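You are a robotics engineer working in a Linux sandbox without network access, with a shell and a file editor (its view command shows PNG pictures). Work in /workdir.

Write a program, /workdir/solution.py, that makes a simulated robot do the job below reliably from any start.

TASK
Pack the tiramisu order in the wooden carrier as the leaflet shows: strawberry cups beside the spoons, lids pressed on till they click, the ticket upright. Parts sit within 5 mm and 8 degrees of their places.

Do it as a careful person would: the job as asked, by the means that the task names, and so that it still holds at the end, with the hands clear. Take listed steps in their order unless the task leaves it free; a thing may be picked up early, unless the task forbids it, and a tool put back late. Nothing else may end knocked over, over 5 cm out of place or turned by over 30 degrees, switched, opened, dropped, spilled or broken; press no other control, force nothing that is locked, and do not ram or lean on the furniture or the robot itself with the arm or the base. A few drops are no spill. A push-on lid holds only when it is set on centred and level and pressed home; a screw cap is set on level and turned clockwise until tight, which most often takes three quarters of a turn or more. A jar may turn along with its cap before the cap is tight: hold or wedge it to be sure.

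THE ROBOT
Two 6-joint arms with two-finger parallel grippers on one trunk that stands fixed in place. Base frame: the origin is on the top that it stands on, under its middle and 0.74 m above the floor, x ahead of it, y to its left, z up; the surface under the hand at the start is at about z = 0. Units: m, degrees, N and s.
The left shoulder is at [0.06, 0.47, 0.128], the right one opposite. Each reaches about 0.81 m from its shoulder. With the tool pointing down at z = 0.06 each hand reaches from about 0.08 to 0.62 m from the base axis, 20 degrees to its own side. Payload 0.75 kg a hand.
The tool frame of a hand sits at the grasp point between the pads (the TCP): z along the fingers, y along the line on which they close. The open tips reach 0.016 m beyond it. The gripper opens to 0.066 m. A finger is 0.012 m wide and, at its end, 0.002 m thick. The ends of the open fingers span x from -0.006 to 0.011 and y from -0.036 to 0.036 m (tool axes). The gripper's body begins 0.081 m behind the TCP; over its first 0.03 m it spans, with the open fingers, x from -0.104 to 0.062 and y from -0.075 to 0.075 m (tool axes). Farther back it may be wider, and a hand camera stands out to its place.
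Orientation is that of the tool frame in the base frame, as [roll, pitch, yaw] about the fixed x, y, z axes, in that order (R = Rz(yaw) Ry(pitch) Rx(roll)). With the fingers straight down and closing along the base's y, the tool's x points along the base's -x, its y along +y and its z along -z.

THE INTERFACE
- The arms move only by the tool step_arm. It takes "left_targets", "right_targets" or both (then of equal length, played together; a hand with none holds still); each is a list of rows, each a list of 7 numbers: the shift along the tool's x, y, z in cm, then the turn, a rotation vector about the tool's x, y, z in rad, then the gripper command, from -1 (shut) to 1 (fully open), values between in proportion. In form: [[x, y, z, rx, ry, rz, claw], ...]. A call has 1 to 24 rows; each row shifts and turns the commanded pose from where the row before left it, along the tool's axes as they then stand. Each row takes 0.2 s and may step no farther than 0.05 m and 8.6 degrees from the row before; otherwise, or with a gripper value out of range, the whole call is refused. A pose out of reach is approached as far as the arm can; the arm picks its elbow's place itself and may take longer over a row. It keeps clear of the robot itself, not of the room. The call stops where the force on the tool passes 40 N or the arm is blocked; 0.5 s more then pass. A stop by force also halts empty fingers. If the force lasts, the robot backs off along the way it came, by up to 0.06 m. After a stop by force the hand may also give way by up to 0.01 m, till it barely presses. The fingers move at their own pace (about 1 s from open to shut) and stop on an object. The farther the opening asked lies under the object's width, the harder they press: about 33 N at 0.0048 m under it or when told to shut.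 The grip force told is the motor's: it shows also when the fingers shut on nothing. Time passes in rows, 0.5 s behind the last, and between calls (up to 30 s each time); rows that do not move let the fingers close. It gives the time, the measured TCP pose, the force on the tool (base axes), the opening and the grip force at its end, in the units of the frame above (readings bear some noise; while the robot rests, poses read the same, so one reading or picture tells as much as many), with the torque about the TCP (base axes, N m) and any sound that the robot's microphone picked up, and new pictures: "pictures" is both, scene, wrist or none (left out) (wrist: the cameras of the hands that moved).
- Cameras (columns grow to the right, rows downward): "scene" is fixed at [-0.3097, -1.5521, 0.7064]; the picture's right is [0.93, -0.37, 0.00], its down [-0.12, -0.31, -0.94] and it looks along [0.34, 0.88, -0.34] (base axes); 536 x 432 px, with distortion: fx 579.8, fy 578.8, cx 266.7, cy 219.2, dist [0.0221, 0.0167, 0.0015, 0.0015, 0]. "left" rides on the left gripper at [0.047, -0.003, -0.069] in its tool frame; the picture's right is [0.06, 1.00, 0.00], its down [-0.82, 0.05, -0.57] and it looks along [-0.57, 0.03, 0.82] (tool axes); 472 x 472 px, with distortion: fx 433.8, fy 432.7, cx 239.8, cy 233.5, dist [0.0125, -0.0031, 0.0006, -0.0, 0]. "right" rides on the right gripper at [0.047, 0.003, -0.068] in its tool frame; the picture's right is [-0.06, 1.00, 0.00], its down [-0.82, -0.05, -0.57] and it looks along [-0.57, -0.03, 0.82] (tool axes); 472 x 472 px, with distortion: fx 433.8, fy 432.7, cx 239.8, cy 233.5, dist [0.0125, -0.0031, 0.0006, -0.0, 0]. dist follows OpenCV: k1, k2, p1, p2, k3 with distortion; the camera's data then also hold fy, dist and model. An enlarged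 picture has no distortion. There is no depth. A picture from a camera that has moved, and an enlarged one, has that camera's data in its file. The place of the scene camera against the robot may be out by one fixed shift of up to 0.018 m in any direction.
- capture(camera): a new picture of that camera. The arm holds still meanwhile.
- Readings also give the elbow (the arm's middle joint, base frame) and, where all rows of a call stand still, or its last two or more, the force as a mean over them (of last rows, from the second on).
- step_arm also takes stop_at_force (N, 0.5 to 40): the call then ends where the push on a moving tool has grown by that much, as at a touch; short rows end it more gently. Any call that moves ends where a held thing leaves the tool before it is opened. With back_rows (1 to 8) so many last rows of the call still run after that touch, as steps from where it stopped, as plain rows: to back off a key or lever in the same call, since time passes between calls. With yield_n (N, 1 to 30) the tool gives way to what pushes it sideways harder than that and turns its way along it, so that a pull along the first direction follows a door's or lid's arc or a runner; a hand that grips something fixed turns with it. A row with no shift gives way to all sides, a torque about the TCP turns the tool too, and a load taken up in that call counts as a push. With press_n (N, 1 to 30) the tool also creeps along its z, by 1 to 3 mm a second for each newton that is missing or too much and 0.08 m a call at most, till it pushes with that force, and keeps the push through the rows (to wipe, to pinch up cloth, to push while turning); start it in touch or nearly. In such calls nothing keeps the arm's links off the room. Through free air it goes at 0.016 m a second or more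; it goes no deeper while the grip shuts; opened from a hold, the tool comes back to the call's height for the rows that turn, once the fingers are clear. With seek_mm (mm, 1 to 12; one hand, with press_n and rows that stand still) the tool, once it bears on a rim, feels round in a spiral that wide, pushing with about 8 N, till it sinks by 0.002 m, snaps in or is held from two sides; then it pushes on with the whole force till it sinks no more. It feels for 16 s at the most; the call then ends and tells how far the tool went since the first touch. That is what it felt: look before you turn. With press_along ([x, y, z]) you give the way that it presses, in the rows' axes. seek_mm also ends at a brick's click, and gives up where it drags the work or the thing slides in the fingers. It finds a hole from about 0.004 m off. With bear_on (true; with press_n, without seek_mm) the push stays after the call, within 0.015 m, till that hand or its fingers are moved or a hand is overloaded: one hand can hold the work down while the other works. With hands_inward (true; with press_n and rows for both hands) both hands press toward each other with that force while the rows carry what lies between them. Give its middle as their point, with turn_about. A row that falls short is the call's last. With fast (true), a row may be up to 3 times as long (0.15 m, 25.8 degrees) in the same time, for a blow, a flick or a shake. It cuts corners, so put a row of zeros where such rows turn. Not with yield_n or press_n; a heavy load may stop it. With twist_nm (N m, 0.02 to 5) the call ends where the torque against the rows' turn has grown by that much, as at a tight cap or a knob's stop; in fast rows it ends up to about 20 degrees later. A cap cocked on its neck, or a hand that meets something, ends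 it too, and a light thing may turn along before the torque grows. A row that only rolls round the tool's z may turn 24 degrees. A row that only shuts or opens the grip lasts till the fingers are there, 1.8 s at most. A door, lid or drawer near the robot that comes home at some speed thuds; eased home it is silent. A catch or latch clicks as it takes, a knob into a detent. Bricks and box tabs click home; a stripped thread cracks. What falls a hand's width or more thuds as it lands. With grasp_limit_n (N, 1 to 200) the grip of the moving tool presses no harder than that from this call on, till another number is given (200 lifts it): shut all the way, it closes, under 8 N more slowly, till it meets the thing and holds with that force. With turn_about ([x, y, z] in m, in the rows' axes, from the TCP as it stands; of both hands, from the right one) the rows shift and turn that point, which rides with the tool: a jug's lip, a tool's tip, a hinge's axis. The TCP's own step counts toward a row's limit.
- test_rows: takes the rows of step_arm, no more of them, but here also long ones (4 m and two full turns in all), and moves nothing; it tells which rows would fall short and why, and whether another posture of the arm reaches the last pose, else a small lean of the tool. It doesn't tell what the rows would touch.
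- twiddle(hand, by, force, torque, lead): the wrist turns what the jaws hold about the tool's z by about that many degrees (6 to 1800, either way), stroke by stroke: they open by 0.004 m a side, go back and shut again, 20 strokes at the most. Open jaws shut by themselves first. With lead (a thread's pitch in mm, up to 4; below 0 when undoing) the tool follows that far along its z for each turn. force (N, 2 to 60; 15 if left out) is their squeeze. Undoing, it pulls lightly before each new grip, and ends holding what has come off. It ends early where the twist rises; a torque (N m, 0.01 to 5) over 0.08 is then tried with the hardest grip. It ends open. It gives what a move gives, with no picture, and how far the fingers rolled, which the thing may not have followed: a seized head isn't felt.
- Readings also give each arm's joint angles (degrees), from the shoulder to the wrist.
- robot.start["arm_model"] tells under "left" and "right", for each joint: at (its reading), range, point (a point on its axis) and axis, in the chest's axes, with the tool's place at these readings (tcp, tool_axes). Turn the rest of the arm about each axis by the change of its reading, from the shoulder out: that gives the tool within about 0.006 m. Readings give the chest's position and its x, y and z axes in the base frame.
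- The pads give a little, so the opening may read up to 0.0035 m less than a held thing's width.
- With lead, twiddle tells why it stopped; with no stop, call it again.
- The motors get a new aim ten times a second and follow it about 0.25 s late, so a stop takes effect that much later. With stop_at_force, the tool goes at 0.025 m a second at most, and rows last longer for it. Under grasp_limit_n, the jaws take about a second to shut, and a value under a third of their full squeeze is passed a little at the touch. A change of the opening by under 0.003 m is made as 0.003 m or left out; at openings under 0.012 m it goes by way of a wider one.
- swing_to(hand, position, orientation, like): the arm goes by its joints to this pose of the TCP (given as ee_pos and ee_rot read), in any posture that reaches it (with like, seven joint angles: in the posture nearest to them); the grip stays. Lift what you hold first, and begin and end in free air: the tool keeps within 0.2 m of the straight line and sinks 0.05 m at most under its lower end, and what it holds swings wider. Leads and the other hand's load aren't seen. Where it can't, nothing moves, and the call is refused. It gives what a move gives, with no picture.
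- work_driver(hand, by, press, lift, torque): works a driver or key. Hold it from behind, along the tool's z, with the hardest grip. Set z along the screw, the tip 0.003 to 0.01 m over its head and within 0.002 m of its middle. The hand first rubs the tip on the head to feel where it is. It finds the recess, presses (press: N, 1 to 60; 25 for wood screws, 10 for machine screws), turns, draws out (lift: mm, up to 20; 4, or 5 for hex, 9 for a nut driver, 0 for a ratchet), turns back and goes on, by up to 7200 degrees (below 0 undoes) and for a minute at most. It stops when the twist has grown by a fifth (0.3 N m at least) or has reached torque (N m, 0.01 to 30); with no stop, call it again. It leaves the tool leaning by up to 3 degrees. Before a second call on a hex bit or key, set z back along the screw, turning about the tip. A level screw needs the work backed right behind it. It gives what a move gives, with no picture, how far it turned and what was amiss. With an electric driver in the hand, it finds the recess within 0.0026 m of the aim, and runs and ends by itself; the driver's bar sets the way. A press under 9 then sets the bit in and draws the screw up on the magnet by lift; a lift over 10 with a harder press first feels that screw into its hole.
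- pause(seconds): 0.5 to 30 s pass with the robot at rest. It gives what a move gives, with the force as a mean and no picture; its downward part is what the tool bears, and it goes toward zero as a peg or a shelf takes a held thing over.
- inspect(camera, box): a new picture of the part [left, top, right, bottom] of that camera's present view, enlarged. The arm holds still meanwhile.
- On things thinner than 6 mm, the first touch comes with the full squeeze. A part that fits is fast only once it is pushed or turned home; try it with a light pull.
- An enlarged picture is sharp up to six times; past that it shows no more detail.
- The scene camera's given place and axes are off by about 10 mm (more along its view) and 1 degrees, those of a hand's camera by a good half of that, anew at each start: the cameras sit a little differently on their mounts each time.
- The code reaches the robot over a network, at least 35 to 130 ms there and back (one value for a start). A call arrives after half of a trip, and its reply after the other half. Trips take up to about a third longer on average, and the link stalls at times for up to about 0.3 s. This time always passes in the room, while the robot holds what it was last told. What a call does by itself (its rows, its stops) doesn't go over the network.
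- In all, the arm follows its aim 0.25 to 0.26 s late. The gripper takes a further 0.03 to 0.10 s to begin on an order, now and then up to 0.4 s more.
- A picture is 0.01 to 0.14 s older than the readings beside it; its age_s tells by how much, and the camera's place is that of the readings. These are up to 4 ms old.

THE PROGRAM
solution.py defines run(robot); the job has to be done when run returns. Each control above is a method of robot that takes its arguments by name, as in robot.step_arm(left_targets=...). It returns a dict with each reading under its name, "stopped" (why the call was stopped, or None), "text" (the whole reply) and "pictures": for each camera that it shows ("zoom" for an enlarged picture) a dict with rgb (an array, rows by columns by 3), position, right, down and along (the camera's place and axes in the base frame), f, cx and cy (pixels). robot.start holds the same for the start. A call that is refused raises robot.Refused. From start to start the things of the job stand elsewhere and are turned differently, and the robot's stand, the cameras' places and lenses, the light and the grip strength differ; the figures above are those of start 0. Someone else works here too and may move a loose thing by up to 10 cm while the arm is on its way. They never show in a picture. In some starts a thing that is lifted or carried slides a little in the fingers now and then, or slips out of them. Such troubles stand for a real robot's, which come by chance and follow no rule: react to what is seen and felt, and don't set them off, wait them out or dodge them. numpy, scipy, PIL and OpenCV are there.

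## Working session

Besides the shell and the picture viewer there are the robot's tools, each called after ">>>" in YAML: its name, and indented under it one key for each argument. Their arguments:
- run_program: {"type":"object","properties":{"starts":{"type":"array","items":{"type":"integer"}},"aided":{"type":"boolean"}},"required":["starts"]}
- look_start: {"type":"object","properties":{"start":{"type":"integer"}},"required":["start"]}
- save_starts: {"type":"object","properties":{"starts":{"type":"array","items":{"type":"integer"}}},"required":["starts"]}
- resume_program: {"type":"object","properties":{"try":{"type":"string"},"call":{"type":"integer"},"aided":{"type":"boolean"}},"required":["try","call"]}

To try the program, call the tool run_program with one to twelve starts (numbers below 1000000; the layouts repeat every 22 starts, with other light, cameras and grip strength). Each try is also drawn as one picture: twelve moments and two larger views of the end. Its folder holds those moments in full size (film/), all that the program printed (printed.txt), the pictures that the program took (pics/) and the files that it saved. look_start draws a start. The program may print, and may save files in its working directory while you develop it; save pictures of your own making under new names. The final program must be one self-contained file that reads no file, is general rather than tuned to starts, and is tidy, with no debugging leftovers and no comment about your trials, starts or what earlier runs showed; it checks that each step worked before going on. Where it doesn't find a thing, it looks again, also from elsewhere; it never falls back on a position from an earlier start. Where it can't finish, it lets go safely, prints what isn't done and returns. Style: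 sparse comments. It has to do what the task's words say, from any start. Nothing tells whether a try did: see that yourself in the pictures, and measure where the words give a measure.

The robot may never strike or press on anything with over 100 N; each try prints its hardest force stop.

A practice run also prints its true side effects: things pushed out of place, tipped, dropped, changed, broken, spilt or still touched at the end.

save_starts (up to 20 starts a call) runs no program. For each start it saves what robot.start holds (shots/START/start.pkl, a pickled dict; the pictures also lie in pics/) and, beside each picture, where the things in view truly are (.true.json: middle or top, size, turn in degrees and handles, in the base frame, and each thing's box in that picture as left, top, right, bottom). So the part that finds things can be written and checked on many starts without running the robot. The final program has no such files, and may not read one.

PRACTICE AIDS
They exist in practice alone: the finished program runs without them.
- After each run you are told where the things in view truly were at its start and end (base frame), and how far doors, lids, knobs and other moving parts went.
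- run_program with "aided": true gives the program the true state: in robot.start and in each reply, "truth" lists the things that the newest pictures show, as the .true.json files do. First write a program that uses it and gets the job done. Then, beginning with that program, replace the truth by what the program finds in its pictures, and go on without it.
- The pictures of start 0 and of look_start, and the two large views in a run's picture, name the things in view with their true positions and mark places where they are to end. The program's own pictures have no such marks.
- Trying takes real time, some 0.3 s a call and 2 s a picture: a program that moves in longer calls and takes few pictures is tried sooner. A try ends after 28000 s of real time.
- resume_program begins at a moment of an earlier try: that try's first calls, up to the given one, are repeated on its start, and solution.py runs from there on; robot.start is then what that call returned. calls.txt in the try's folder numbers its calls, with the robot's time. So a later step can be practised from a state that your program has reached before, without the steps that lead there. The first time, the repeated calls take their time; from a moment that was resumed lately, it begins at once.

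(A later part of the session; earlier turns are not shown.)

```bash
cd /workdir; cat src/a_math.py src/d_arm.py
```

```text
"""Packs the tiramisu order: ice pack, pot holder, cups, lids, spoons, ticket.

Known shapes are fitted to the hand cameras' pictures; the same fits calibrate the arms.
"""
import itertools

import cv2
import numpy as np
from scipy.spatial.transform import Rotation

MM = 1e-3
DEG = np.pi / 180
UP = np.array([0.0, 0.0, 1.0])
HANDS = ("left", "right")


class Trouble(Exception):
    """A step can't be done."""


class Blocked(Trouble):
    """An arm has no way to a pose."""


class Lost(Trouble):
    """A thing isn't seen anywhere."""


class Slipped(Trouble):
    """A held thing has left the fingers."""


# ---------------------------------------------------------------- geometry

def skew(v):
    return np.array([[0, -v[2], v[1]], [v[2], 0, -v[0]], [-v[1], v[0], 0]])


def rot(v):
    angle = np.linalg.norm(v)
    if angle < 1e-12:
        return np.eye(3)
    k = skew(np.asarray(v) / angle)
    return np.eye(3) + np.sin(angle) * k + (1 - np.cos(angle)) * k @ k


def about(axis, angle):
    """Rotations about a coordinate axis, one for each angle."""
    R = np.zeros(np.shape(angle) + (3, 3))
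    i, j = (axis + 1) % 3, (axis + 2) % 3
    R[..., axis, axis] = 1
    R[..., i, i] = R[..., j, j] = np.cos(angle)
    R[..., j, i], R[..., i, j] = np.sin(angle), -np.sin(angle)
    return R


def rotvec(R):
    axis = np.array([R[2, 1] - R[1, 2], R[0, 2] - R[2, 0], R[1, 0] - R[0, 1]]) / 2
    sine, cosine = np.linalg.norm(axis), (np.trace(R) - 1) / 2
    if cosine < -0.9:
        return Rotation.from_matrix(R).as_rotvec()
    return axis * (np.arctan2(sine, cosine) / sine if sine > 1e-12 else 1)


def pose(p=(0, 0, 0), R=None):
    T = np.zeros(np.shape(p)[:-1] + (4, 4)) + np.eye(4)
    T[..., :3, 3] = p
    if R is not None:
        T[..., :3, :3] = R
    return T


def inv(T):
    return pose(-T[:3, :3].T @ T[:3, 3], T[:3, :3].T)


def seen_from(T, cov):
    """The covariance of a twist, in the frame that lies at T in the twist's own."""
    A = adjoint(inv(T))
    return A @ cov @ A.T


def flat(x, y, yaw=0.0, z=0.0):
    return pose((x, y, z), rot(UP * yaw))


def yaw_of(T):
    return np.arctan2(T[1, 0], T[0, 0])


def twist(x):
    return pose(x[:3], rot(x[3:]))


def untwist(T):
    return np.r_[T[:3, 3], rotvec(T[:3, :3])]


def adjoint(T):
    A = np.zeros((6, 6))
    A[:3, :3] = A[3:, 3:] = T[:3, :3]
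    A[:3, 3:] = skew(T[:3, 3]) @ T[:3, :3]
    return A


def carry(T, points):
    return np.asarray(points) @ T[:3, :3].T + T[:3, 3]


def blend(A, B, shares):
    """Poses on the straight way from A to B."""
    turn = rotvec(A[:3, :3].T @ B[:3, :3])
    return np.array([pose(A[:3, 3] + (B[:3, 3] - A[:3, 3]) * s, A[:3, :3] @ rot(turn * s)) for s in shares])


def downward(p, heading, tilt=0.0):
    """The tool at p with its camera looking along the heading; tilt swings the fingers that way."""
    return pose(p, about(2, heading) @ about(1, np.pi - tilt))


def shifted(T, by):
    return pose(by) @ T


def raised(T, height):
    return shifted(T, UP * height)


def unit(v):
    return v / np.maximum(np.linalg.norm(v, axis=-1, keepdims=True), 1e-12)


def spread(*sigmas):
    """Covariance of a twist from three shifts in mm and three turns in degrees."""
    return np.diag((np.array(sigmas, float) * np.repeat([MM, DEG], 3)) ** 2)


def wrap(angle):
    return (angle + np.pi) % (2 * np.pi) - np.pi


# ---------------------------------------------------------------- arms

JOINTS = [0, 1, 3, 4, 5, 6]
OPEN = 66 * MM
STIFFNESS = np.array([43, 265, 227, 10, 37, 10])  # of the joints, N m / rad
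# joint offsets, shift of the arm's base, length and turn of the hand
ERROR_SIZES = np.r_[np.array([1, 1, 1, 2.5, 2.5, 2.5]) * DEG, [1.5 * MM] * 4, [0.4 * DEG] * 3]


def camera_pose(picture):
    axes = np.array([picture["right"], picture["down"], picture["along"]]).T
    return pose(picture["position"], Rotation.from_matrix(axes).as_matrix())


class Arm:
    """Kinematics, calibration and motion of one arm. Angles q are those that the motors read."""

    def __init__(self, robot, hand):
        self.robot, self.hand, start = robot, hand, robot.start
        model = start["arm_model"][hand]
        chest = np.array([0, 0, start["chest position"][2]]).round(3)
        points, axes = (np.array(model[key])[JOINTS] for key in ("point", "axis"))
        self.shoulder = points[1] + chest
        self.upper, self.fore, self.palm = np.linalg.norm(
            [points[2] - points[1], points[4] - points[2], model["tcp"] - points[4]], axis=1)
        at = self.solve(pose(model["tcp"] + chest, np.array(model["tool_axes"]).T))
        signs = np.sign((axes * self.frames(at)[1]).sum(1))
        room = (np.array(model["range"]) - np.array(model["at"])[:, None])[JOINTS] * DEG
        self.limits = np.sort(at[:, None] + signs[:, None] * room)
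        self.errors = np.zeros(len(ERROR_SIZES))
        self.doubt = spread(10, 10, 10, 3, 3, 3)
        self.droop = np.zeros(6)
        self.claw, self.partner, self.clicked = 1.0, None, False
        self.load, self.hold, self.grip = None, None, None
        self.grey, self.table = None, np.inf
        self.read(start)
        self.command = self.q + self.lags(self.q)[0]
        self.mount = inv(self.chain(self.q)) @ camera_pose(start["pictures"][hand])

    def read(self, reply):
        turn = Rotation.from_euler("xyz", reply[self.hand + "_ee_rot"], degrees=True)
        self.q = self.solve(pose(reply[self.hand + "_ee_pos"], turn.as_matrix()))
        self.width = reply[self.hand + "_width"]
        self.clicked |= any(sound in str(reply.get("heard")) for sound in ("snap", "click"))

    def frames(self, q):
        """Tool pose, joint axes, elbow and wrist."""
        waist = about(2, q[..., 0])
        fore = waist @ about(1, q[..., 1] + q[..., 2])
        rolled = fore @ about(0, q[..., 3])
        hand = rolled @ about(1, q[..., 4]) @ about(0, q[..., 5])
        elbow = self.shoulder + self.upper * (waist @ about(1, q[..., 1]))[..., 0]
        wrist = elbow + self.fore * fore[..., 0]
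        axes = [waist[..., 2], waist[..., 1], waist[..., 1], fore[..., 0], rolled[..., 1], hand[..., 0]]
        tool = pose(wrist + self.palm * hand[..., 0], hand @ about(1, np.pi / 2))
        return tool, np.stack(axes, -2), elbow, wrist

    def chain(self, q):
        return self.frames(q)[0]

    def solve(self, T):
        """Joint angles for a pose; the elbow is straight where it is out of reach."""
        x, y, z = np.moveaxis(T[..., :3, 3] - self.palm * T[..., :3, 2] - self.shoulder, -1, 0)
        cosine = (x * x + y * y + z * z - self.upper ** 2 - self.fore ** 2) / (2 * self.upper * self.fore)
        waist, elbow = np.arctan2(y, x), np.arccos(np.clip(cosine, -1, 1))
        shoulder = -np.arctan2(z, np.hypot(x, y)) - np.arctan2(
            self.fore * np.sin(elbow), self.upper + self.fore * np.cos(elbow))
        N = about(1, -shoulder - elbow) @ about(2, -waist) @ T[..., :3, :3] @ about(1, -np.pi / 2)
        return np.stack([waist, shoulder, elbow, np.arctan2(N[..., 1, 0], -N[..., 2, 0]),
                         np.arccos(np.clip(N[..., 0, 0], -1, 1)), np.arctan2(N[..., 0, 1], N[..., 0, 2])], -1)

    def ends(self):
        return pose(self.errors[6:9]), twist(np.r_[0, 0, self.errors[9:]])

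    def tool(self, q=None):
        """Where the tool truly is."""
        base, hand = self.ends()
        return base @ self.chain((self.q if q is None else q) + self.errors[:6]) @ hand

    def angles(self, T):
        base, hand = self.ends()
        return self.solve(inv(base) @ T @ inv(hand)) - self.errors[:6]

    def strain(self, q):
        """0 for an easy posture, 1 and more at a limit or a singularity."""
        room = np.minimum(q - self.limits[:, 0], self.limits[:, 1] - q).min(-1) / DEG
        elbow, roll, pitch = np.moveaxis(q[..., 2:5], -1, 0) / DEG
        return np.max([(16 - room) / 12, (50 - elbow) / 34, (40 - pitch) / 25, (np.abs(roll) - 70) / 60,
                       0 * room], axis=0)

    def send(self, commands, **options):
        """Plays joint commands as rows. Returns the last reply and whether all rows ran."""
        rows, previous = [], self.command
        for command in commands:
            step = untwist(inv(self.chain(previous)) @ self.chain(command))
            parts = int(max(np.linalg.norm(step[:3]) / 0.046, np.linalg.norm(step[3:]) / (8 * DEG))) + 1
            for q in np.linspace(previous, command, parts + 1)[1:]:
                step = untwist(inv(self.chain(previous)) @ self.chain(q))
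                rows.append([*map(float, step[:3] * 100), *map(float, step[3:]), float(self.claw)])
                previous = q
        for first in range(0, len(rows), 24):
            try:
                reply = self.robot.step_arm(**{self.hand + "_targets": rows[first:first + 24]}, **options)
            except self.robot.Refused as refusal:
                raise Trouble(f"a move of the {self.hand} arm was refused") from refusal
            self.read(reply)
            self.partner.read(reply)
            whole = not reply["stopped"] and not any("out of reach" in key for key in reply)
            if not whole:
                previous, self.droop = self.q, np.zeros(6)
                break
        self.command = previous
        if self.load and (self.width < self.hold.width / 4 or "left the tool" in str(reply["stopped"])):
            raise Slipped(f"the {self.load.kind.name} slipped out of the fingers")
        return reply, whole

    def paced(self, path, pace):
        """Rows' worth of a joint path, eased at both ends."""
        poses = self.chain(path)
        shift = np.linalg.norm(np.diff(poses[:, :3, 3], axis=0), axis=1)
        turn = Rotation.from_matrix(poses[:-1, :3, :3].transpose(0, 2, 1) @ poses[1:, :3, :3]).magnitude()
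        done = np.r_[0, np.cumsum(np.maximum(shift / pace, turn / min(7 * DEG, 4 * pace)) + 1e-9)]
        for count in itertools.count(1):
            steps = np.minimum(np.minimum(np.arange(count) + 1, count - np.arange(count)) * 0.3, 1)
            if steps.sum() >= done[-1]:
                marks = np.cumsum(steps) / steps.sum() * done[-1]
                return np.array([np.interp(marks, done, joint) for joint in path.T]).T

    def lags(self, q):
        """How far the commands must lead the joints, against gravity and against friction."""
        inner, outer = (np.hypot(*(p - self.shoulder)[:2]) for p in self.frames(q)[2:])
        sag = np.array([0, -2.7 * outer, -1.1 * (outer - inner), 0, 0, 0])
        return sag * DEG, np.array([0.13, 2.2 * outer, 0.16 + 1.1 * abs(outer - inner), 0.12, 0.2, 0.18]) * DEG

    def follow(self, path, pace=0.04, **options):
        """Moves along a joint path, and learns what droop the model of the lags leaves."""
        before = mark = self.q
        lead, ways, commands = self.command - before, np.zeros(6), []
        for q in self.paced(np.vstack([before, path]), pace):
            going = np.abs(q - mark) > 0.05 * DEG
            ways, mark = np.where(going, np.sign(q - mark), ways), np.where(going, q, mark)
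            sag, friction = self.lags(q)
            commands.append(q + np.where(ways != 0, sag + self.droop + ways * friction, lead))
        reply, whole = self.send(commands + commands[-1:], **options)
        if whole:
            lag = self.command - self.q - sag
            moved = ways * (self.q - before) > 0.15 * DEG
            self.droop = np.where(moved, lag - ways * friction, np.clip(self.droop, lag - friction, lag + friction))
        return reply, whole

    def glide(self, goal, pace=0.02, **options):
        return self.follow(self.angles(blend(self.tool(), goal, np.linspace(0, 1, 7)[1:])), pace, **options)

    def fingers(self, width, **options):
        self.claw = 2 * min(width / OPEN, 1) - 1
        return self.send([self.command], **options)[0]

    def error(self, goal, point):
        T = self.tool()
        return np.r_[carry(goal, point) - carry(T, point), rotvec(goal[:3, :3] @ T[:3, :3].T)]

    def jacobian(self, point):
        T, axes, elbow, wrist = self.frames(self.q)
        levers = carry(T, point) - [self.shoulder, self.shoulder, elbow, wrist, wrist, wrist]
        return np.c_[np.cross(axes, levers), axes].T

    def correct(self, error, point):
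        weights = 1 / np.r_[0.3 * MM, 0.3 * MM, 0.6 * MM, [0.3 * DEG] * 3]
        J = self.jacobian(point) * weights[:, None]
        change = np.linalg.solve(J.T @ J + np.eye(6) / (1.5 * DEG) ** 2, J.T @ (error * weights))
        return self.follow([self.q + change], 0.02)

    def push(self, point):
        """The downward force at a point, but for a constant, from how far shoulder and elbow trail."""
        levers = -self.jacobian(point)[2, 1:3]
        return levers @ (self.droop * STIFFNESS)[1:3] / (levers @ levers)

    def descend(self, goal, point, gate, gauge):
        """Lowers a point that rides with the tool, plumb over its goal from the gate's height on.

        The gauge scales a sideways error so that 1 is just near enough. Returns how high over the goal
        the point ends: more than a little if something bears it.
        """
        error, patience = self.error(goal, point), 10
        pushes, free = [self.push(point)], self.droop
        for _ in range(45):
            height = -error[2]
            if height < 0.7 * MM:
                break
            room = height - gate - 4 * MM
            step = np.clip(room if height > gate else (gate - height) / 2, 2.5 * MM, 8 * MM)
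            off = np.linalg.norm(gauge @ error[:2]) > 1 or abs(error[3:]).max() > 0.8 * DEG
            if off and patience and height > gate + 1.5 * MM:
                step = min(room / 2, 8 * MM)
                patience -= step < 2.5 * MM
            error *= 0.9 if np.hypot(*error[:2]) > 2 * MM else 0.7 if height > gate else 0.4
            step = min(step, height + 0.3 * MM)
            error[2] = -step
            whole = self.correct(error, point)[1]
            error = self.error(goal, point)
            load = self.push(point) - np.median(pushes)
            if not whole or load > (4.5 if height + error[2] < step / 2 and len(pushes) > 2 else 8):
                self.droop = free
                break
            if load < 1.5 or len(pushes) < 3:
                pushes.append(self.push(point))
                free = self.droop
        return -error[2]

    def press(self, point):
        """Presses a point that rides with the tool straight down, harder and harder, until it clicks."""
        rest, give = self.command, -self.jacobian(point)[2] / STIFFNESS
        for force in range(6, 46, 3):
            if self.clicked:
                break
            reply, whole = self.send([rest + give * force] * 2)
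            if not whole:
                return
            if np.linalg.norm(reply[self.hand + "_wrist_force"]) > 35:
                break
        self.send([rest])
```

```bash
cd /workdir; cat src/e_room.py src/g_plan.py
```

```text
# ---------------------------------------------------------------- clearance

def distance(solid, points, round_=False):
    """Signed distance from points to a box, or to the upright cylinder in it."""
    half = (solid[1] - solid[0]) / 2
    away = np.abs(points - solid.mean(0))
    if round_:
        away = np.stack([np.hypot(away[..., 0], away[..., 1]), away[..., 2]], -1)
        half = half[1:]
    away = away - half
    return np.linalg.norm(np.maximum(away, 0), axis=-1) + np.minimum(away.max(-1), 0)


def balls(solid, radius, pitch):
    """Spheres (x, y, z, r) that fill a box."""
    radius = min(radius, (solid[1] - solid[0]).min() / 2)
    axes = [np.linspace(low + radius, high - radius, int(np.ceil((high - low - 2 * radius - 1e-6) / pitch)) + 1)
            for low, high in solid.T]
    return np.array([(*p, radius) for p in itertools.product(*axes)])


LINK = 48 * MM
HAND_SOLIDS = [box(28, 64, -18, 18, -95, -58), box(-45, 64, -76, 76, -112, -81), box(-105, -45, -45, 45, -150, -81),
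               box(-45, 40, -45, 45, -215, -112)]
HAND_BALLS = np.vstack([balls(solid, 16 * MM, 24 * MM) for solid in HAND_SOLIDS])
FINGER_BALLS = np.vstack([
    balls(box(max(-3.5 - 0.42 * h, -40), min(8.5 + 0.2 * h, 22), 0, 2 * r, 17 - h - r, 17 - h + r), r * MM,
          max(4, 1.3 * r) * MM)
    for h, r in ((h, min(1 + 0.22 * h, 15)) for h in (1, 4, 8, 13, 19, 26, 35, 46, 59, 74, 90))])


def hand_balls(width):
    one = FINGER_BALLS + [0, width / 2, 0, 0]
    return np.vstack([one, one * [1, -1, 1, 1], HAND_BALLS])


def hand_solids(width):
    half = width / 2 / MM
    return HAND_SOLIDS + [
        np.sort(box(-4 - 0.42 * h, 9 + 0.2 * h, half, half + 2 + 0.44 * h, 17 - h, 27 - h) * [1, side, 1], axis=0)
        for h in range(10, 101, 10) for side in (-1, 1)]


def part_balls(kind, G):
    if kind.round:
        radius, top = kind.solids[0][1, 1:]
        rim = np.vstack([circle(radius - 5 * MM, z, 16)[0] for z in np.arange(5 * MM, top, 10 * MM)])
        spheres = np.c_[rim, np.full(len(rim), 5 * MM)]
    else:
        spheres = np.vstack([balls(solid, 6 * MM, 14 * MM) for solid in kind.solids])
    return np.c_[carry(G, spheres[:, :3]), spheres[:, 3]]


def forearm(arm, T):
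    """An arm's forearm and elbow as an obstacle, with its tool at T."""
    _, axes, elbow, _ = arm.frames(arm.angles(T))
    half = LINK / MM
    return ([box(-half, half, -half, half, -half, arm.fore / MM + half)], True,
            pose(elbow, np.c_[np.cross(axes[2], axes[3]), axes[2], axes[3]]))


def clearance(arm, poses, spheres, obstacles, floor=0.0):
    """For each tool pose, the least gap from the forearm and the spheres on the tool to the obstacles."""
    points = spheres[:, :3] @ poses[:, :3, :3].transpose(0, 2, 1) + poses[:, None, :3, 3]
    _, _, elbow, wrist = arm.frames(arm.angles(poses))
    points = np.hstack([points, np.linspace(elbow, wrist, 9, axis=1)])
    radii = np.r_[spheres[:, 3], [LINK] * 9]
    gap = points[..., 2] - floor
    for solids, round_, T in obstacles:
        local = carry(inv(T), points)
        near = distance(np.array([np.min(solids, (0, 1)), np.max(solids, (0, 1))]), local) - radii < 0.04
        for solid in solids if near.any() else ():
            gap[near] = np.minimum(gap[near], distance(solid, local[near], round_))
    return np.minimum((gap - radii).min(1), 0.04)


def sweep(A, B, axis, long_way):
    """Poses from A to B on an arc round an upright axis, keeping a load level."""
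    share = np.linspace(0, 1, 25)
    a, b = (complex(*(T[:2, 3] - axis[:2])) for T in (A, B))
    ground = np.linspace(abs(a), abs(b), 25) * np.exp(1j * (np.angle(a) + share * np.angle(b / a)))
    spin = np.angle(complex(*B[:2, 1]) / complex(*A[:2, 1]))
    spin -= long_way * np.sign(spin) * 2 * np.pi
    poses = blend(A, flat(0, 0, -spin) @ B, share)
    points = np.c_[ground.real + axis[0], ground.imag + axis[1], poses[:, 2, 3]]
    return pose(points, about(2, share * spin) @ poses[:, :3, :3])


def facing(arm, target, heading, tilt, range_):
    """Tool pose that has the target at this range, in the part of the picture that is free of the fingers."""
    T = downward((0, 0, 0), heading, tilt)
    return shifted(T, target - carry(T @ arm.mount, unit(np.array([0, -0.1, 1])) * range_))


def outlook(arm, radius, z, tilt, azimuth):
    heading = np.sign(arm.shoulder[1]) * azimuth * DEG
    return downward(np.r_[arm.shoulder[:2] + radius * about(2, heading)[:2, 0], z], heading, tilt * DEG)


# radius round the shoulder, height, tilt and azimuth (below 0: inward)
PARKED = (0.15, 0.26, -20, -5)
OUTLOOKS = [(0.27, 0.31, -10, azimuth) for azimuth in (-86, -58, -30, -2)] + [(0.15, 0.26, -20, -65), PARKED]
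OTHER_OUTLOOKS = [(0.3, 0.3, 8, azimuth) for azimuth in (-72, -44, -16, 12)] + [(0.17, 0.27, -20, -35), PARKED]


class Thing:
    def __init__(self, kind):
        self.kind, self.T = kind, None
        self.base, self.seat = None, None  # the rack or carrier that it sits in, and its pose there
        self.seen_home = False

    @property
    def middle(self):
        return carry(self.T, UP * self.kind.height)


class Room:
    """The arms and the things on the table."""

    def __init__(self, robot):
        self.robot = robot
        self.left, self.right = self.arms = [Arm(robot, hand) for hand in HANDS]
        self.left.partner, self.right.partner = self.right, self.left
        self.things = [Thing(kind) for kind in [CARRIER, LEAFLET, RACK] + ORDER]
        self.carrier, self.leaflet, self.rack = self.things[:3]
        self.fixed = [([box(-55, 55, -55, 55, 0, 600)], True, pose())]
        for arm in self.arms:
            self.fixed.append(([box(-105, 105, -105, 105, 0, 8), box(-70, 70, -70, 70, 0, 165)], True,
                               flat(*arm.shoulder[:2])))

    def all_of(self, *kinds):
        return [thing for thing in self.things if thing.kind in kinds]

    def standing(self, *skip):
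        held = [arm.load for arm in self.arms]
        return [t for t in self.things if t.T is not None and t not in skip and t not in held]

    def put(self, thing, T, base=None):
        thing.T, thing.base, thing.seat = T, base, base and inv(base.T) @ T
        for other in self.things:
            if other.base is thing:
                other.T = T @ other.seat

    def obstacles(self, arm, *skip, partner_at=None):
        """What an arm must keep clear of, with the other hand where it is or at the poses given."""
        found = self.fixed + [(t.kind.solids, t.kind.round, t.T) for t in self.standing(*skip)]
        other = arm.partner
        for T in [other.tool()] if partner_at is None else partner_at:
            found += [(hand_solids(other.width), False, T), forearm(other, T)]
            if other.load and other.load not in skip:
                found.append((other.load.kind.solids, other.load.kind.round, T @ other.grip))
        return found

    def route(self, arm, goal):
        """A clear joint path to a pose, as low as may be but above whatever stands on the table."""
        start, obstacles, spheres = arm.tool(), self.obstacles(arm), hand_balls(arm.width)
        if arm.load:
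            spheres = np.vstack([spheres, part_balls(arm.load.kind, arm.grip)])
        ends = np.array([start, goal])
        needed = clearance(arm, ends, spheres, obstacles) - 1.5 * MM
        if needed[1] < -2 * MM:
            raise Blocked(f"something is where the {arm.hand} hand should go")
        allowed = max(0.9, arm.strain(arm.angles(ends)).max() + 0.05)
        lowest = (ends[:, 2, 3] - (ends[:, 2, :3] @ spheres[:, :3].T + ends[:, 2:3, 3]).min(1)).max() + 0.072
        best = None
        for lift, pull, way in itertools.product((0, 0.02, 0.04, 0.07, 0.1, 0.15, 0.2), (0, 0.05), range(3)):
            height = max(min(ends[:, 2, 3]), lowest) + lift
            A, B = (shifted(T, np.r_[unit((arm.shoulder - T[:3, 3])[:2]) * pull, max(0, height - T[2, 3])])
                    for T in ends)
            if way == 2:
                across = np.linspace(arm.angles(A), arm.angles(B), 25)
            else:
                across = arm.angles(sweep(A, B, arm.shoulder, way))
            path = np.vstack([arm.angles(blend(start, A, np.linspace(0, 1, 7))), across,
                              arm.angles(blend(B, goal, np.linspace(0, 1, 7)))])
            if arm.strain(path).max() > allowed or np.abs(np.diff(path, axis=0)).max() > 25 * DEG:
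                continue
            poses = arm.tool(path)
            # near either end the gap may be as small as it is there
            along = np.linalg.norm(poses[:, None, :3, 3] - ends[:, :3, 3], axis=2)
            least = np.minimum((needed + 0.15 * along).min(1), 0.018)
            spare = (clearance(arm, poses, spheres, obstacles) - least).min()
            if spare >= 0:
                return path
            if best is None or spare > best[0]:
                best = spare, path
        if best is None or best[0] < -0.008:
            raise Blocked(f"the {arm.hand} arm has no clear way")
        return best[1]

    def travel(self, arm, goal):
        if not arm.load and arm.claw < 1:
            arm.fingers(OPEN)
        for _ in range(3):
            if np.abs(arm.angles(goal) - arm.q).max() < 0.7 * DEG or arm.follow(self.route(arm, goal))[1]:
                return
        raise Trouble(f"the {arm.hand} arm is held up")

    def park(self, arm):
        if np.abs(arm.angles(outlook(arm, *PARKED)) - arm.q).max() > 12 * DEG:
            self.travel(arm, outlook(arm, *PARKED))

    def vantages(self, arm, target, ranges, *skip, partner_at=None):
        """Easy, clear tool poses from which the camera sees a point."""
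        azimuth = np.arctan2(*(target - arm.shoulder)[1::-1])
        poses = np.array([facing(arm, target, azimuth + turn * DEG, tilt * DEG, range_) for range_ in ranges
                          for turn in range(-90, 91, 15) for tilt in (-25, -12, 0, 12, 25, 38)])
        poses = poses[arm.strain(arm.angles(poses)) < 0.72]
        for solids, _, T in self.obstacles(arm, *skip, partner_at=partner_at):
            eyes = carry(inv(T), (poses @ arm.mount)[:, :3, 3])
            poses = poses[~hides(solids, carry(inv(T), target), eyes, 0.0)]
        gaps = clearance(arm, poses, hand_balls(OPEN), self.obstacles(arm, partner_at=partner_at), 0.05)
        return poses[gaps > 0.03]

    def look(self, arm):
        return View(self.robot.capture(camera=arm.hand)["pictures"][arm.hand], arm)

# ---------------------------------------------------------------- choosing grips

class Hold:
    """A way to take a part; lengths in mm."""

    def __init__(self, headings, height, depth, width, opening, squeeze, back=0, cost=0.0):
        self.headings = np.array(headings) * DEG  # of the tool in the part's frame
        self.height, self.back = height * MM, back * MM  # of the grip on the part
        self.pad = np.array([2 * MM, 0, TIP - depth * MM])  # of the grip on the tool
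        self.width, self.opening, self.squeeze, self.cost = width * MM, opening * MM, squeeze, cost
        self.turns = pose(np.zeros((len(headings), 3)), about(2, self.headings - self.headings[0]))

    def grasps(self, tilt):
        point = about(2, self.headings[0]) @ [-self.back, 0, self.height + 4 * MM * abs(np.sin(tilt))]
        return self.turns @ downward(point, self.headings[0], tilt) @ pose(-self.pad)


ANY = range(0, 360, 15)
CUP_HOLD = Hold(ANY, 57, 13, 51, 66, 10)
HOLDS = {ICE: [Hold((0, 180), 17.5, 5, 36, 52, 20)], HOLDER: [Hold((0, 180), 46, 10, 4, 26, 20)],
         STRAWBERRY: [CUP_HOLD], COFFEE: [CUP_HOLD], LID: [Hold(ANY, 7, 4, 56, 66, 10)],
         SPOON: [Hold((90, 270), 84, 9, 2, 22, 20), Hold((0, 180), 82, 7, 17, 36, 15, cost=0.8)],
         TICKET: [Hold((0, 180), 74, 9, 1.5, 22, 20), Hold((0, 180), 74, 9, 1.5, 22, 20, back=20, cost=0.3)]}
# how high over its seat a part meets its opening, and how well centred it must be there along x and y (mm)
ENTRY = {ICE: (8, 1.2, 0.7), HOLDER: (9, 0.6, 0.6), STRAWBERRY: (29, 1.3, 1.3), COFFEE: (29, 1.3, 1.3),
         LID: (7, 0.8, 0.8), SPOON: (32, 0.5, 2), TICKET: (20, 0.9, 0.5)}
TILTS = np.arange(-48, 49, 8) * DEG


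def effort(room, arm, poses, thing, opening):
    """How awkward each tool pose is for taking or leaving a thing; infinite where it can't be had."""
    q = arm.angles(poses)
    strain = np.maximum(arm.strain(q), arm.strain(arm.angles(raised(poses, 0.045))))
    cost = np.where(strain < 0.97, 3 * np.maximum(strain - 0.4, 0) ** 2, np.inf)
    cost += 0.2 * (q[:, 5] / np.pi) ** 2 + 0.6 * (1 + poses[:, 2, 2])
    cost += 2 * np.maximum(0, -poses[:, 1, 3] * np.sign(arm.shoulder[1]))
    ok = np.isfinite(cost)
    gap = clearance(arm, poses[ok], hand_balls(opening), room.obstacles(arm, thing, partner_at=[]), -1)
    cost[ok] += np.where(gap > 0.5 * MM, np.maximum(1 - gap / 0.012, 0) ** 2, np.inf)
    return cost


def turn_cost(kind, angle):
    """The ticket should keep its printed side the way the leaflet shows."""
    return (kind is TICKET) * 0.6 * (1 - np.cos(angle))


def plan(room, thing, source, target):
    """The cost, arm, hold and grasp of the best way to carry a thing between two poses in one go."""
    best = np.inf, None, None, None
    for arm, hold, tilt in itertools.product(room.arms, HOLDS[thing.kind], TILTS):
        grasps = hold.grasps(tilt)
        cost = hold.cost + effort(room, arm, source @ grasps, thing, hold.opening)
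        if cost.min() < best[0]:
            turning = turn_cost(thing.kind, hold.headings[:, None] - hold.headings)
            cost += (effort(room, arm, target @ grasps, thing, hold.opening) + turning).min(1)
            if cost.min() < best[0]:
                best = cost.min(), arm, hold, grasps[cost.argmin()]
    return best


def best_turn(room, arm, target):
    """Of the turns in which the held thing looks the same, the easiest one at the target."""
    thing, hold = arm.load, arm.hold
    cost = effort(room, arm, target @ hold.turns @ inv(arm.grip), thing, hold.opening)
    cost += turn_cost(thing.kind, hold.headings - hold.headings[0])
    if np.isinf(cost.min()):
        raise Trouble(f"the {thing.kind.name} can't be brought to its place")
    return hold.turns[cost.argmin()]


def seats(kind):
    """Where parts of a kind belong, in the carrier's frame."""
    holes = [flat(x * MM, y * MM, 0, FLOOR) for x, y in HOLES]
    return {ICE: [pose(UP * FLOOR)], HOLDER: [pose(UP * LEDGE)], STRAWBERRY: holes[:2], COFFEE: holes[2:],
            LID: [raised(hole, LID_SEAT) for hole in holes],
            SPOON: [flat(110.15 * MM, y * MM, 0, SPOON_FLOOR) for y in SPOON_SLOTS[::-1]],
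            TICKET: [flat(0, 102 * MM, 0, TICKET_FLOOR)]}[kind]
```

```bash
cd /workdir; cat src/h_hand.py src/i_job.py
```

```text
# ---------------------------------------------------------------- handling

RIGID = spread(0.2, 0.2, 0.2, 0.05, 0.05, 0.05)
LEANING = spread(2, 2, 0.3, 3.5, 3.5, 2.5)
SLID = spread(3, 0.4, 3, 0.8, 4, 0.8)
FLAT = (SPOON, TICKET)
ROUGHLY = np.eye(2) / (1.5 * MM)
# where to aim, try by try, at an opening that a part doesn't enter
AIMS = np.array([(0, 0), (0, 0), (1, 1), (-1, -1), (1, -1), (-1, 1), (0, 0), (2, 1.5), (-2, -1.5)]) * 0.8 * MM


def watch(room, arm, target, *skip, partner_at=None, face=None, steep=0.75):
    """Brings a camera to where it sees a point well, and the face with that normal."""
    poses = room.vantages(arm, target, (0.24, 0.28, 0.33, 0.4), *skip, partner_at=partner_at)
    rays = target - (poses @ arm.mount)[:, :3, 3]
    q = arm.angles(poses)
    cost = 6 * np.linalg.norm(rays, axis=1) + arm.strain(q) + 0.3 * q[:, 5] ** 2 / 4 + 0.1 * np.abs(q - arm.q).sum(1)
    cost += 2 * np.abs(unit(rays)[:, 2] + steep) if face is None else -2.5 * np.abs(unit(rays) @ face)
    for T in poses[np.argsort(cost)[:6]]:
        try:
            return room.travel(arm, T)
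        except Blocked:
            continue
    raise Blocked(f"the {arm.hand} camera has no place to look from")


def track(room, view):
    """Fits the carrier in a picture and follows it where it has been shifted."""
    carrier = room.carrier
    fit = sight(room, view, carrier, carrier.T, RIGID)
    for cov in spread(4, 4, 0.1, 0.1, 0.1, 2), ROUGH:
        if fit.support < 0.85:
            wider = sight(room, view, carrier, carrier.T, cov)
            if wider.support > fit.support + 0.08 and wider.count > fit.count:
                fit = wider
    if fit.good and fit.count > 60:
        T = upright(fit, CARRIER)
        shift = np.linalg.norm(untwist(inv(carrier.T) @ T) * [1, 1, 1, 0, 0, 0.1])
        room.put(carrier, blend(carrier.T, T, [np.clip(shift / (4 * MM), 0.4, 1)])[0])
    elif fit.support < 0.5 and len(fit.outline()[0]) > 120:
        raise Trouble("the carrier isn't where it was")
    return fit


def regard(room, arm, view):
    """Measures how the held thing sits in the fingers; returns how uncertain that is."""
    thing, pad, fits = arm.load, pose(arm.hold.pad), []
    for scale in (1, 3):
        cov = seen_from(inv(pad) @ arm.grip, SLID * np.outer(*[[scale, 1, scale, 1, scale, 1]] * 2))
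        if thing.kind is SPOON and arm.hold.width > 0.01:
            cov += spread(0, 0, 0, 0, 0, 4)
        fits.append(sight(room, view, thing, arm.tool(view.q) @ arm.grip, cov, RIGID))
        if fits[0].edged > 0.75:
            break
    fit = fits[-1] if fits[-1].edged > fits[0].edged + 0.1 else fits[0]
    if fit.edged > 0.5 and fit.support > 0.3 and fit.count >= 12:
        arm.grip = arm.mount @ fit.M
        return fit.cov + spread(0.4, 0.4, 0.4, 0.3, 0.3, 0.3)
    return cov


def pick(room, arm, thing, hold, grasp):
    gate = np.max(thing.kind.solids, (0, 1))[2] - hold.height + TIP - hold.pad[2] + 2 * MM
    room.travel(arm, raised(thing.T @ grasp, gate + 0.016))
    fit = sight(room, room.look(arm), thing, thing.T, LEANING if thing.base else STILL)
    if not fit.good:
        raise Trouble(f"the {thing.kind.name} isn't where it was")
    if hold.opening < OPEN:
        arm.fingers(hold.opening)
    if arm.descend(fit.T @ grasp, hold.pad, gate, ROUGHLY) < 3 * MM:
        arm.fingers(0, grasp_limit_n=hold.squeeze)
    if not max(hold.width / 4, hold.width - 6 * MM) < arm.width < hold.width + 2.5 * MM:
        withdraw(arm, hold)
        raise Trouble(f"the fingers missed the {thing.kind.name}")
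    grip = inv(arm.tool()) @ fit.T
    arm.load, arm.hold, arm.grip = thing, hold, shifted(grip, [0, -carry(grip, UP * hold.height)[1], 0])
    arm.glide(raised(arm.tool(), 0.04), 0.012)
    regard(room, arm, room.look(arm))


def align(room, arm):
    """Looks with both cameras; returns where the arm should take the carrier to be, going by the held thing."""
    carrier, view, side = room.carrier, room.look(arm), room.look(arm.partner)
    base = track(room, side)
    loose = regard(room, arm, view)
    held = arm.tool() @ arm.grip
    own = sight(room, view, carrier, carrier.T, RIGID)
    if own.support > 0.45 and own.count >= 10:
        relative, cov = inv(own.T) @ held, own.cov
    else:
        relative, cov = inv(carrier.T) @ held, seen_from(inv(arm.tool()) @ carrier.T, arm.doubt)
    if base.good:
        ours, theirs = loose + seen_from(relative, cov), seen_from(relative, base.cov + RIGID)
        seen = sight(room, side, arm.load, base.T @ relative, ours + theirs, RIGID)
        if seen.good:
            relative = relative @ twist(ours @ np.linalg.solve(ours + theirs, untwist(inv(seen.guess) @ seen.M)))
    return held @ inv(relative)


def lower(room, arm, seat, aim):
    """Lowers the held thing into its opening; False, with the thing lifted again, if it bears on the rim."""
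    kind = arm.load.kind
    entry, *within = np.array(ENTRY[kind]) * MM
    target = align(room, arm) @ seat @ flat(*aim)
    gauge = target[:2, :2].T / np.c_[within]
    if arm.descend(target @ inv(arm.grip), arm.grip[:3, 3], entry, gauge) < 5 * MM:
        relative = inv(align(room, arm) @ seat) @ arm.tool() @ arm.grip
        highest = relative[2, 3] + np.abs(relative[2, :2]) @ kind.solids[0][1, :2]
        if highest < 5 * MM:
            return True
    arm.glide(raised(target, entry + 12 * MM) @ inv(arm.grip), 0.01)
    return False


def withdraw(arm, hold):
    arm.load = None
    arm.fingers(hold.opening)
    arm.glide(raised(arm.tool(), 0.04), 0.012)


def approach(room, arm, down, rise):
    """Brings the tool that high over a pose, or nearer to the shoulder where that is out of easy reach."""
    inward = np.r_[unit((arm.shoulder - down[:3, 3])[:2]), 0]
    poses = np.array([shifted(down, UP * rise + inward * pull) for pull in np.arange(0, 0.1, 0.015)])
    room.travel(arm, poses[np.argmax(arm.strain(arm.angles(poses)) < 0.85)])


def place(room, arm, seat):
    """Puts the held thing on its seat in the carrier, with the other hand's camera looking on."""
    thing, carrier = arm.load, room.carrier
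    seat = seat @ best_turn(room, arm, carrier.T @ seat)
    hover = max(ENTRY[thing.kind][0] * MM, 0.04 - seat[2, 3]) + 0.016
    down = carrier.T @ seat @ inv(arm.grip)
    approach(room, arm, down, max(hover, 0.08 - seat[2, 3]))
    watch(room, arm.partner, carry(carrier.T @ seat, UP * hover), carrier, thing,
          face=face_of(thing.kind, carrier.T @ seat), partner_at=[arm.tool(), down, raised(down, hover)])
    track(room, room.look(arm.partner))
    arm.glide(raised(carrier.T @ seat, hover) @ inv(arm.grip))
    if not any(lower(room, arm, seat, aim) for aim in AIMS):
        raise Trouble(f"the {thing.kind.name} won't go in")
    room.put(thing, carrier.T @ seat, carrier)
    withdraw(arm, arm.hold)


def face_of(kind, T):
    return {SPOON: T[:3, 0], TICKET: T[:3, 1]}.get(kind)


def set_down(arm, target, gate):
    arm.descend(target @ inv(arm.grip), arm.grip[:3, 3], gate, ROUGHLY * 2)
    withdraw(arm, arm.hold)


def put_back(room, arm):
    """Returns the held thing to where it was taken from."""
    thing = arm.load
    target = thing.T @ best_turn(room, arm, thing.T)
    approach(room, arm, target @ inv(arm.grip), 0.045)
    regard(room, arm, room.look(arm))
    set_down(arm, target, 0.025 if thing.base else 0.005)


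def press_on(arm, lid):
    """Presses a lid home with the shut fingertips; True if it clicks."""
    tip = np.array([2.6 * MM, 0, TIP])
    goal = shifted(arm.tool(), carry(lid.T, UP * 15 * MM) - carry(arm.tool(), tip))
    arm.fingers(0, grasp_limit_n=10)
    arm.descend(goal, tip, 0.008, ROUGHLY * 0.6)
    arm.press(tip)
    arm.glide(raised(goal, 0.04))
    return arm.clicked

# ---------------------------------------------------------------- the job

TRIES = 5


def overview(room, point, *skip, steep=0.9):
    """A picture of a point and its surroundings, or None if no camera gets to see it."""
    for arm in sorted(room.arms, key=lambda arm: np.linalg.norm(arm.shoulder - point)):
        try:
            room.park(arm.partner)
            watch(room, arm, point, *skip, steep=steep)
            return room.look(arm)
        except Blocked:
            continue
    return None


def search(room, thing):
    """Makes sure where a thing on the table and its neighbours stand, looking further afield if need be."""
    views = []
    if thing.T is not None:
        middle, contents = thing.middle, [other for other in room.things if other.base is thing]
        for shift in (0, 0), (-0.08, 0), (0, 0.08), (0, -0.08), (0.08, 0):
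            view = overview(room, middle + np.r_[shift, 0], thing, *contents)
            views += [view] if view else []
            if view and locate(room, thing, views):
                for other in room.standing(thing):
                    if other.kind in ORDER and not other.base and np.linalg.norm(other.middle - middle) < 0.2:
                        locate(room, other, views)
                return True
    for outlooks, arm in itertools.product((OUTLOOKS, OTHER_OUTLOOKS), room.arms):
        views += scan(room, arm, outlooks)
        if locate(room, thing, views, anywhere=True):
            return True
    return False


def require(room, thing):
    if not search(room, thing):
        raise Lost(f"the {thing.kind.name} isn't found")


def measure(room, view, things):
    """Measures where things sit in the carrier; returns those that are seen on their seats."""
    base, seen = track(room, view), []
    for thing in things if base.good else ():
        cov = LEANING if thing.kind in FLAT else spread(2.5, 2.5, 0.5, 0.3, 0.3, 1)
        fit = sight(room, view, thing, base.T @ thing.seat, cov, RIGID)
        middle = pose(UP * thing.kind.height)
        off = untwist(inv(fit.guess @ middle) @ fit.M @ middle)
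        if fit.good and np.linalg.norm(off[:3]) < 5 * MM and np.linalg.norm(off[3:]) < 8 * DEG:
            room.put(thing, room.carrier.T @ inv(base.T) @ fit.T, room.carrier)
            seen.append(thing)
    return seen


def check(room, thing, *views):
    """Looks whether a thing sits where it was put, and where the cups stand now."""
    T, things = thing.T, [thing]
    if thing.kind.round:
        things += [cup for cup in room.all_of(STRAWBERRY, COFFEE) if cup.base and cup is not thing]
    later = (overview(room, thing.middle, thing, room.carrier, steep=steep) for steep in (0.9, 0.65, 0.4))
    thing.seen_home = any(view and thing in measure(room, view, things) for view in itertools.chain(views, later))
    if not thing.seen_home:
        room.put(thing, flat(*T[:2, 3], yaw_of(T)))
        if search(room, thing):
            raise Trouble(f"the {thing.kind.name} has left its seat")
        room.put(thing, T, room.carrier)


def bring(room, thing, seat):
    """Carries a thing to its seat, presses it on if it is a lid, and checks it."""
    if thing.kind is LID:
        cup = min(room.all_of(STRAWBERRY, COFFEE), key=lambda cup: np.linalg.norm((cup.seat - seat)[:2, 3]))
        seat = flat(*cup.seat[:2, 3], 0, seat[2, 3])
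    _, arm, hold, grasp = plan(room, thing, thing.T, room.carrier.T @ seat)
    if not arm:
        raise Trouble(f"the {thing.kind.name} can't be brought to its place")
    room.park(arm.partner)
    pick(room, arm, thing, hold, grasp)
    arm.clicked = False
    place(room, arm, seat)
    if thing.kind is LID and not press_on(arm, thing):
        raise Trouble("a lid didn't click")
    check(room, thing, *[room.look(arm.partner)] if thing.kind in FLAT else [])


def recover(room, seat, trouble):
    """Empties the hands after a trouble, and notes where a thing that slipped is likely to be."""
    for arm in room.arms:
        if arm.load and not isinstance(trouble, Slipped):
            try:
                put_back(room, arm)
            except Slipped:
                pass
        if arm.load:
            thing, T, home = arm.load, arm.tool() @ arm.grip, room.carrier.T @ seat
            withdraw(arm, arm.hold)
            if np.linalg.norm((T - home)[:2, 3]) < 0.01:
                room.put(thing, home, room.carrier)
            elif np.linalg.norm((T - thing.T)[:2, 3]) > 0.01:
                room.put(thing, flat(*T[:2, 3], yaw_of(T)))


def pack(room, kind, seat):
    """Fills a seat with the handiest thing of its kind, trying anew after a trouble."""
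    carrier = room.carrier
    if kind in FLAT and room.rack.T is None:
        require(room, room.rack)
    things = [thing for thing in room.all_of(kind) if thing.base is not carrier]
    thing = min(things, key=lambda t: np.inf if t.T is None else plan(room, t, t.T, carrier.T @ seat)[0])
    for attempt in range(1, TRIES + 1):
        try:
            if attempt > 1:
                require(room, carrier)
            if thing.base is carrier:
                check(room, thing)
                if kind is not LID:
                    return
            elif attempt > 1 or not thing.base:
                require(room, thing.base or thing)
            return bring(room, thing, seat)
        except Trouble as trouble:
            if attempt == TRIES or isinstance(trouble, Lost):
                raise
            recover(room, seat, trouble)


def let_go(room, arm):
    """Empties a hand: the thing goes back where it came from, or else down where it is."""
    try:
        put_back(room, arm)
    except Trouble:
        if arm.load:
            T = arm.tool() @ arm.grip
            set_down(arm, raised(T, -T[2, 3]), 0.005)


def run(robot):
    room = Room(robot)
    steps = [(kind, seat) for kind in dict.fromkeys(ORDER) for seat in seats(kind)]
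    try:
        survey(room)
        while steps:
            pack(room, *steps[0])
            del steps[0]
    except Trouble as trouble:
        print(f"Stopped, as {trouble}. Not packed: {', '.join(kind.name for kind, _ in steps)}.")
    for thing in room.things:
        if thing.base is room.carrier and not thing.seen_home:
            print(f"Not confirmed: that the {thing.kind.name} sits in its place.")
    for arm in room.arms:
        try:
            if arm.load:
                let_go(room, arm)
            room.park(arm)
        except Trouble as trouble:
            print(f"The {arm.hand} arm isn't parked, as {trouble}.")
```

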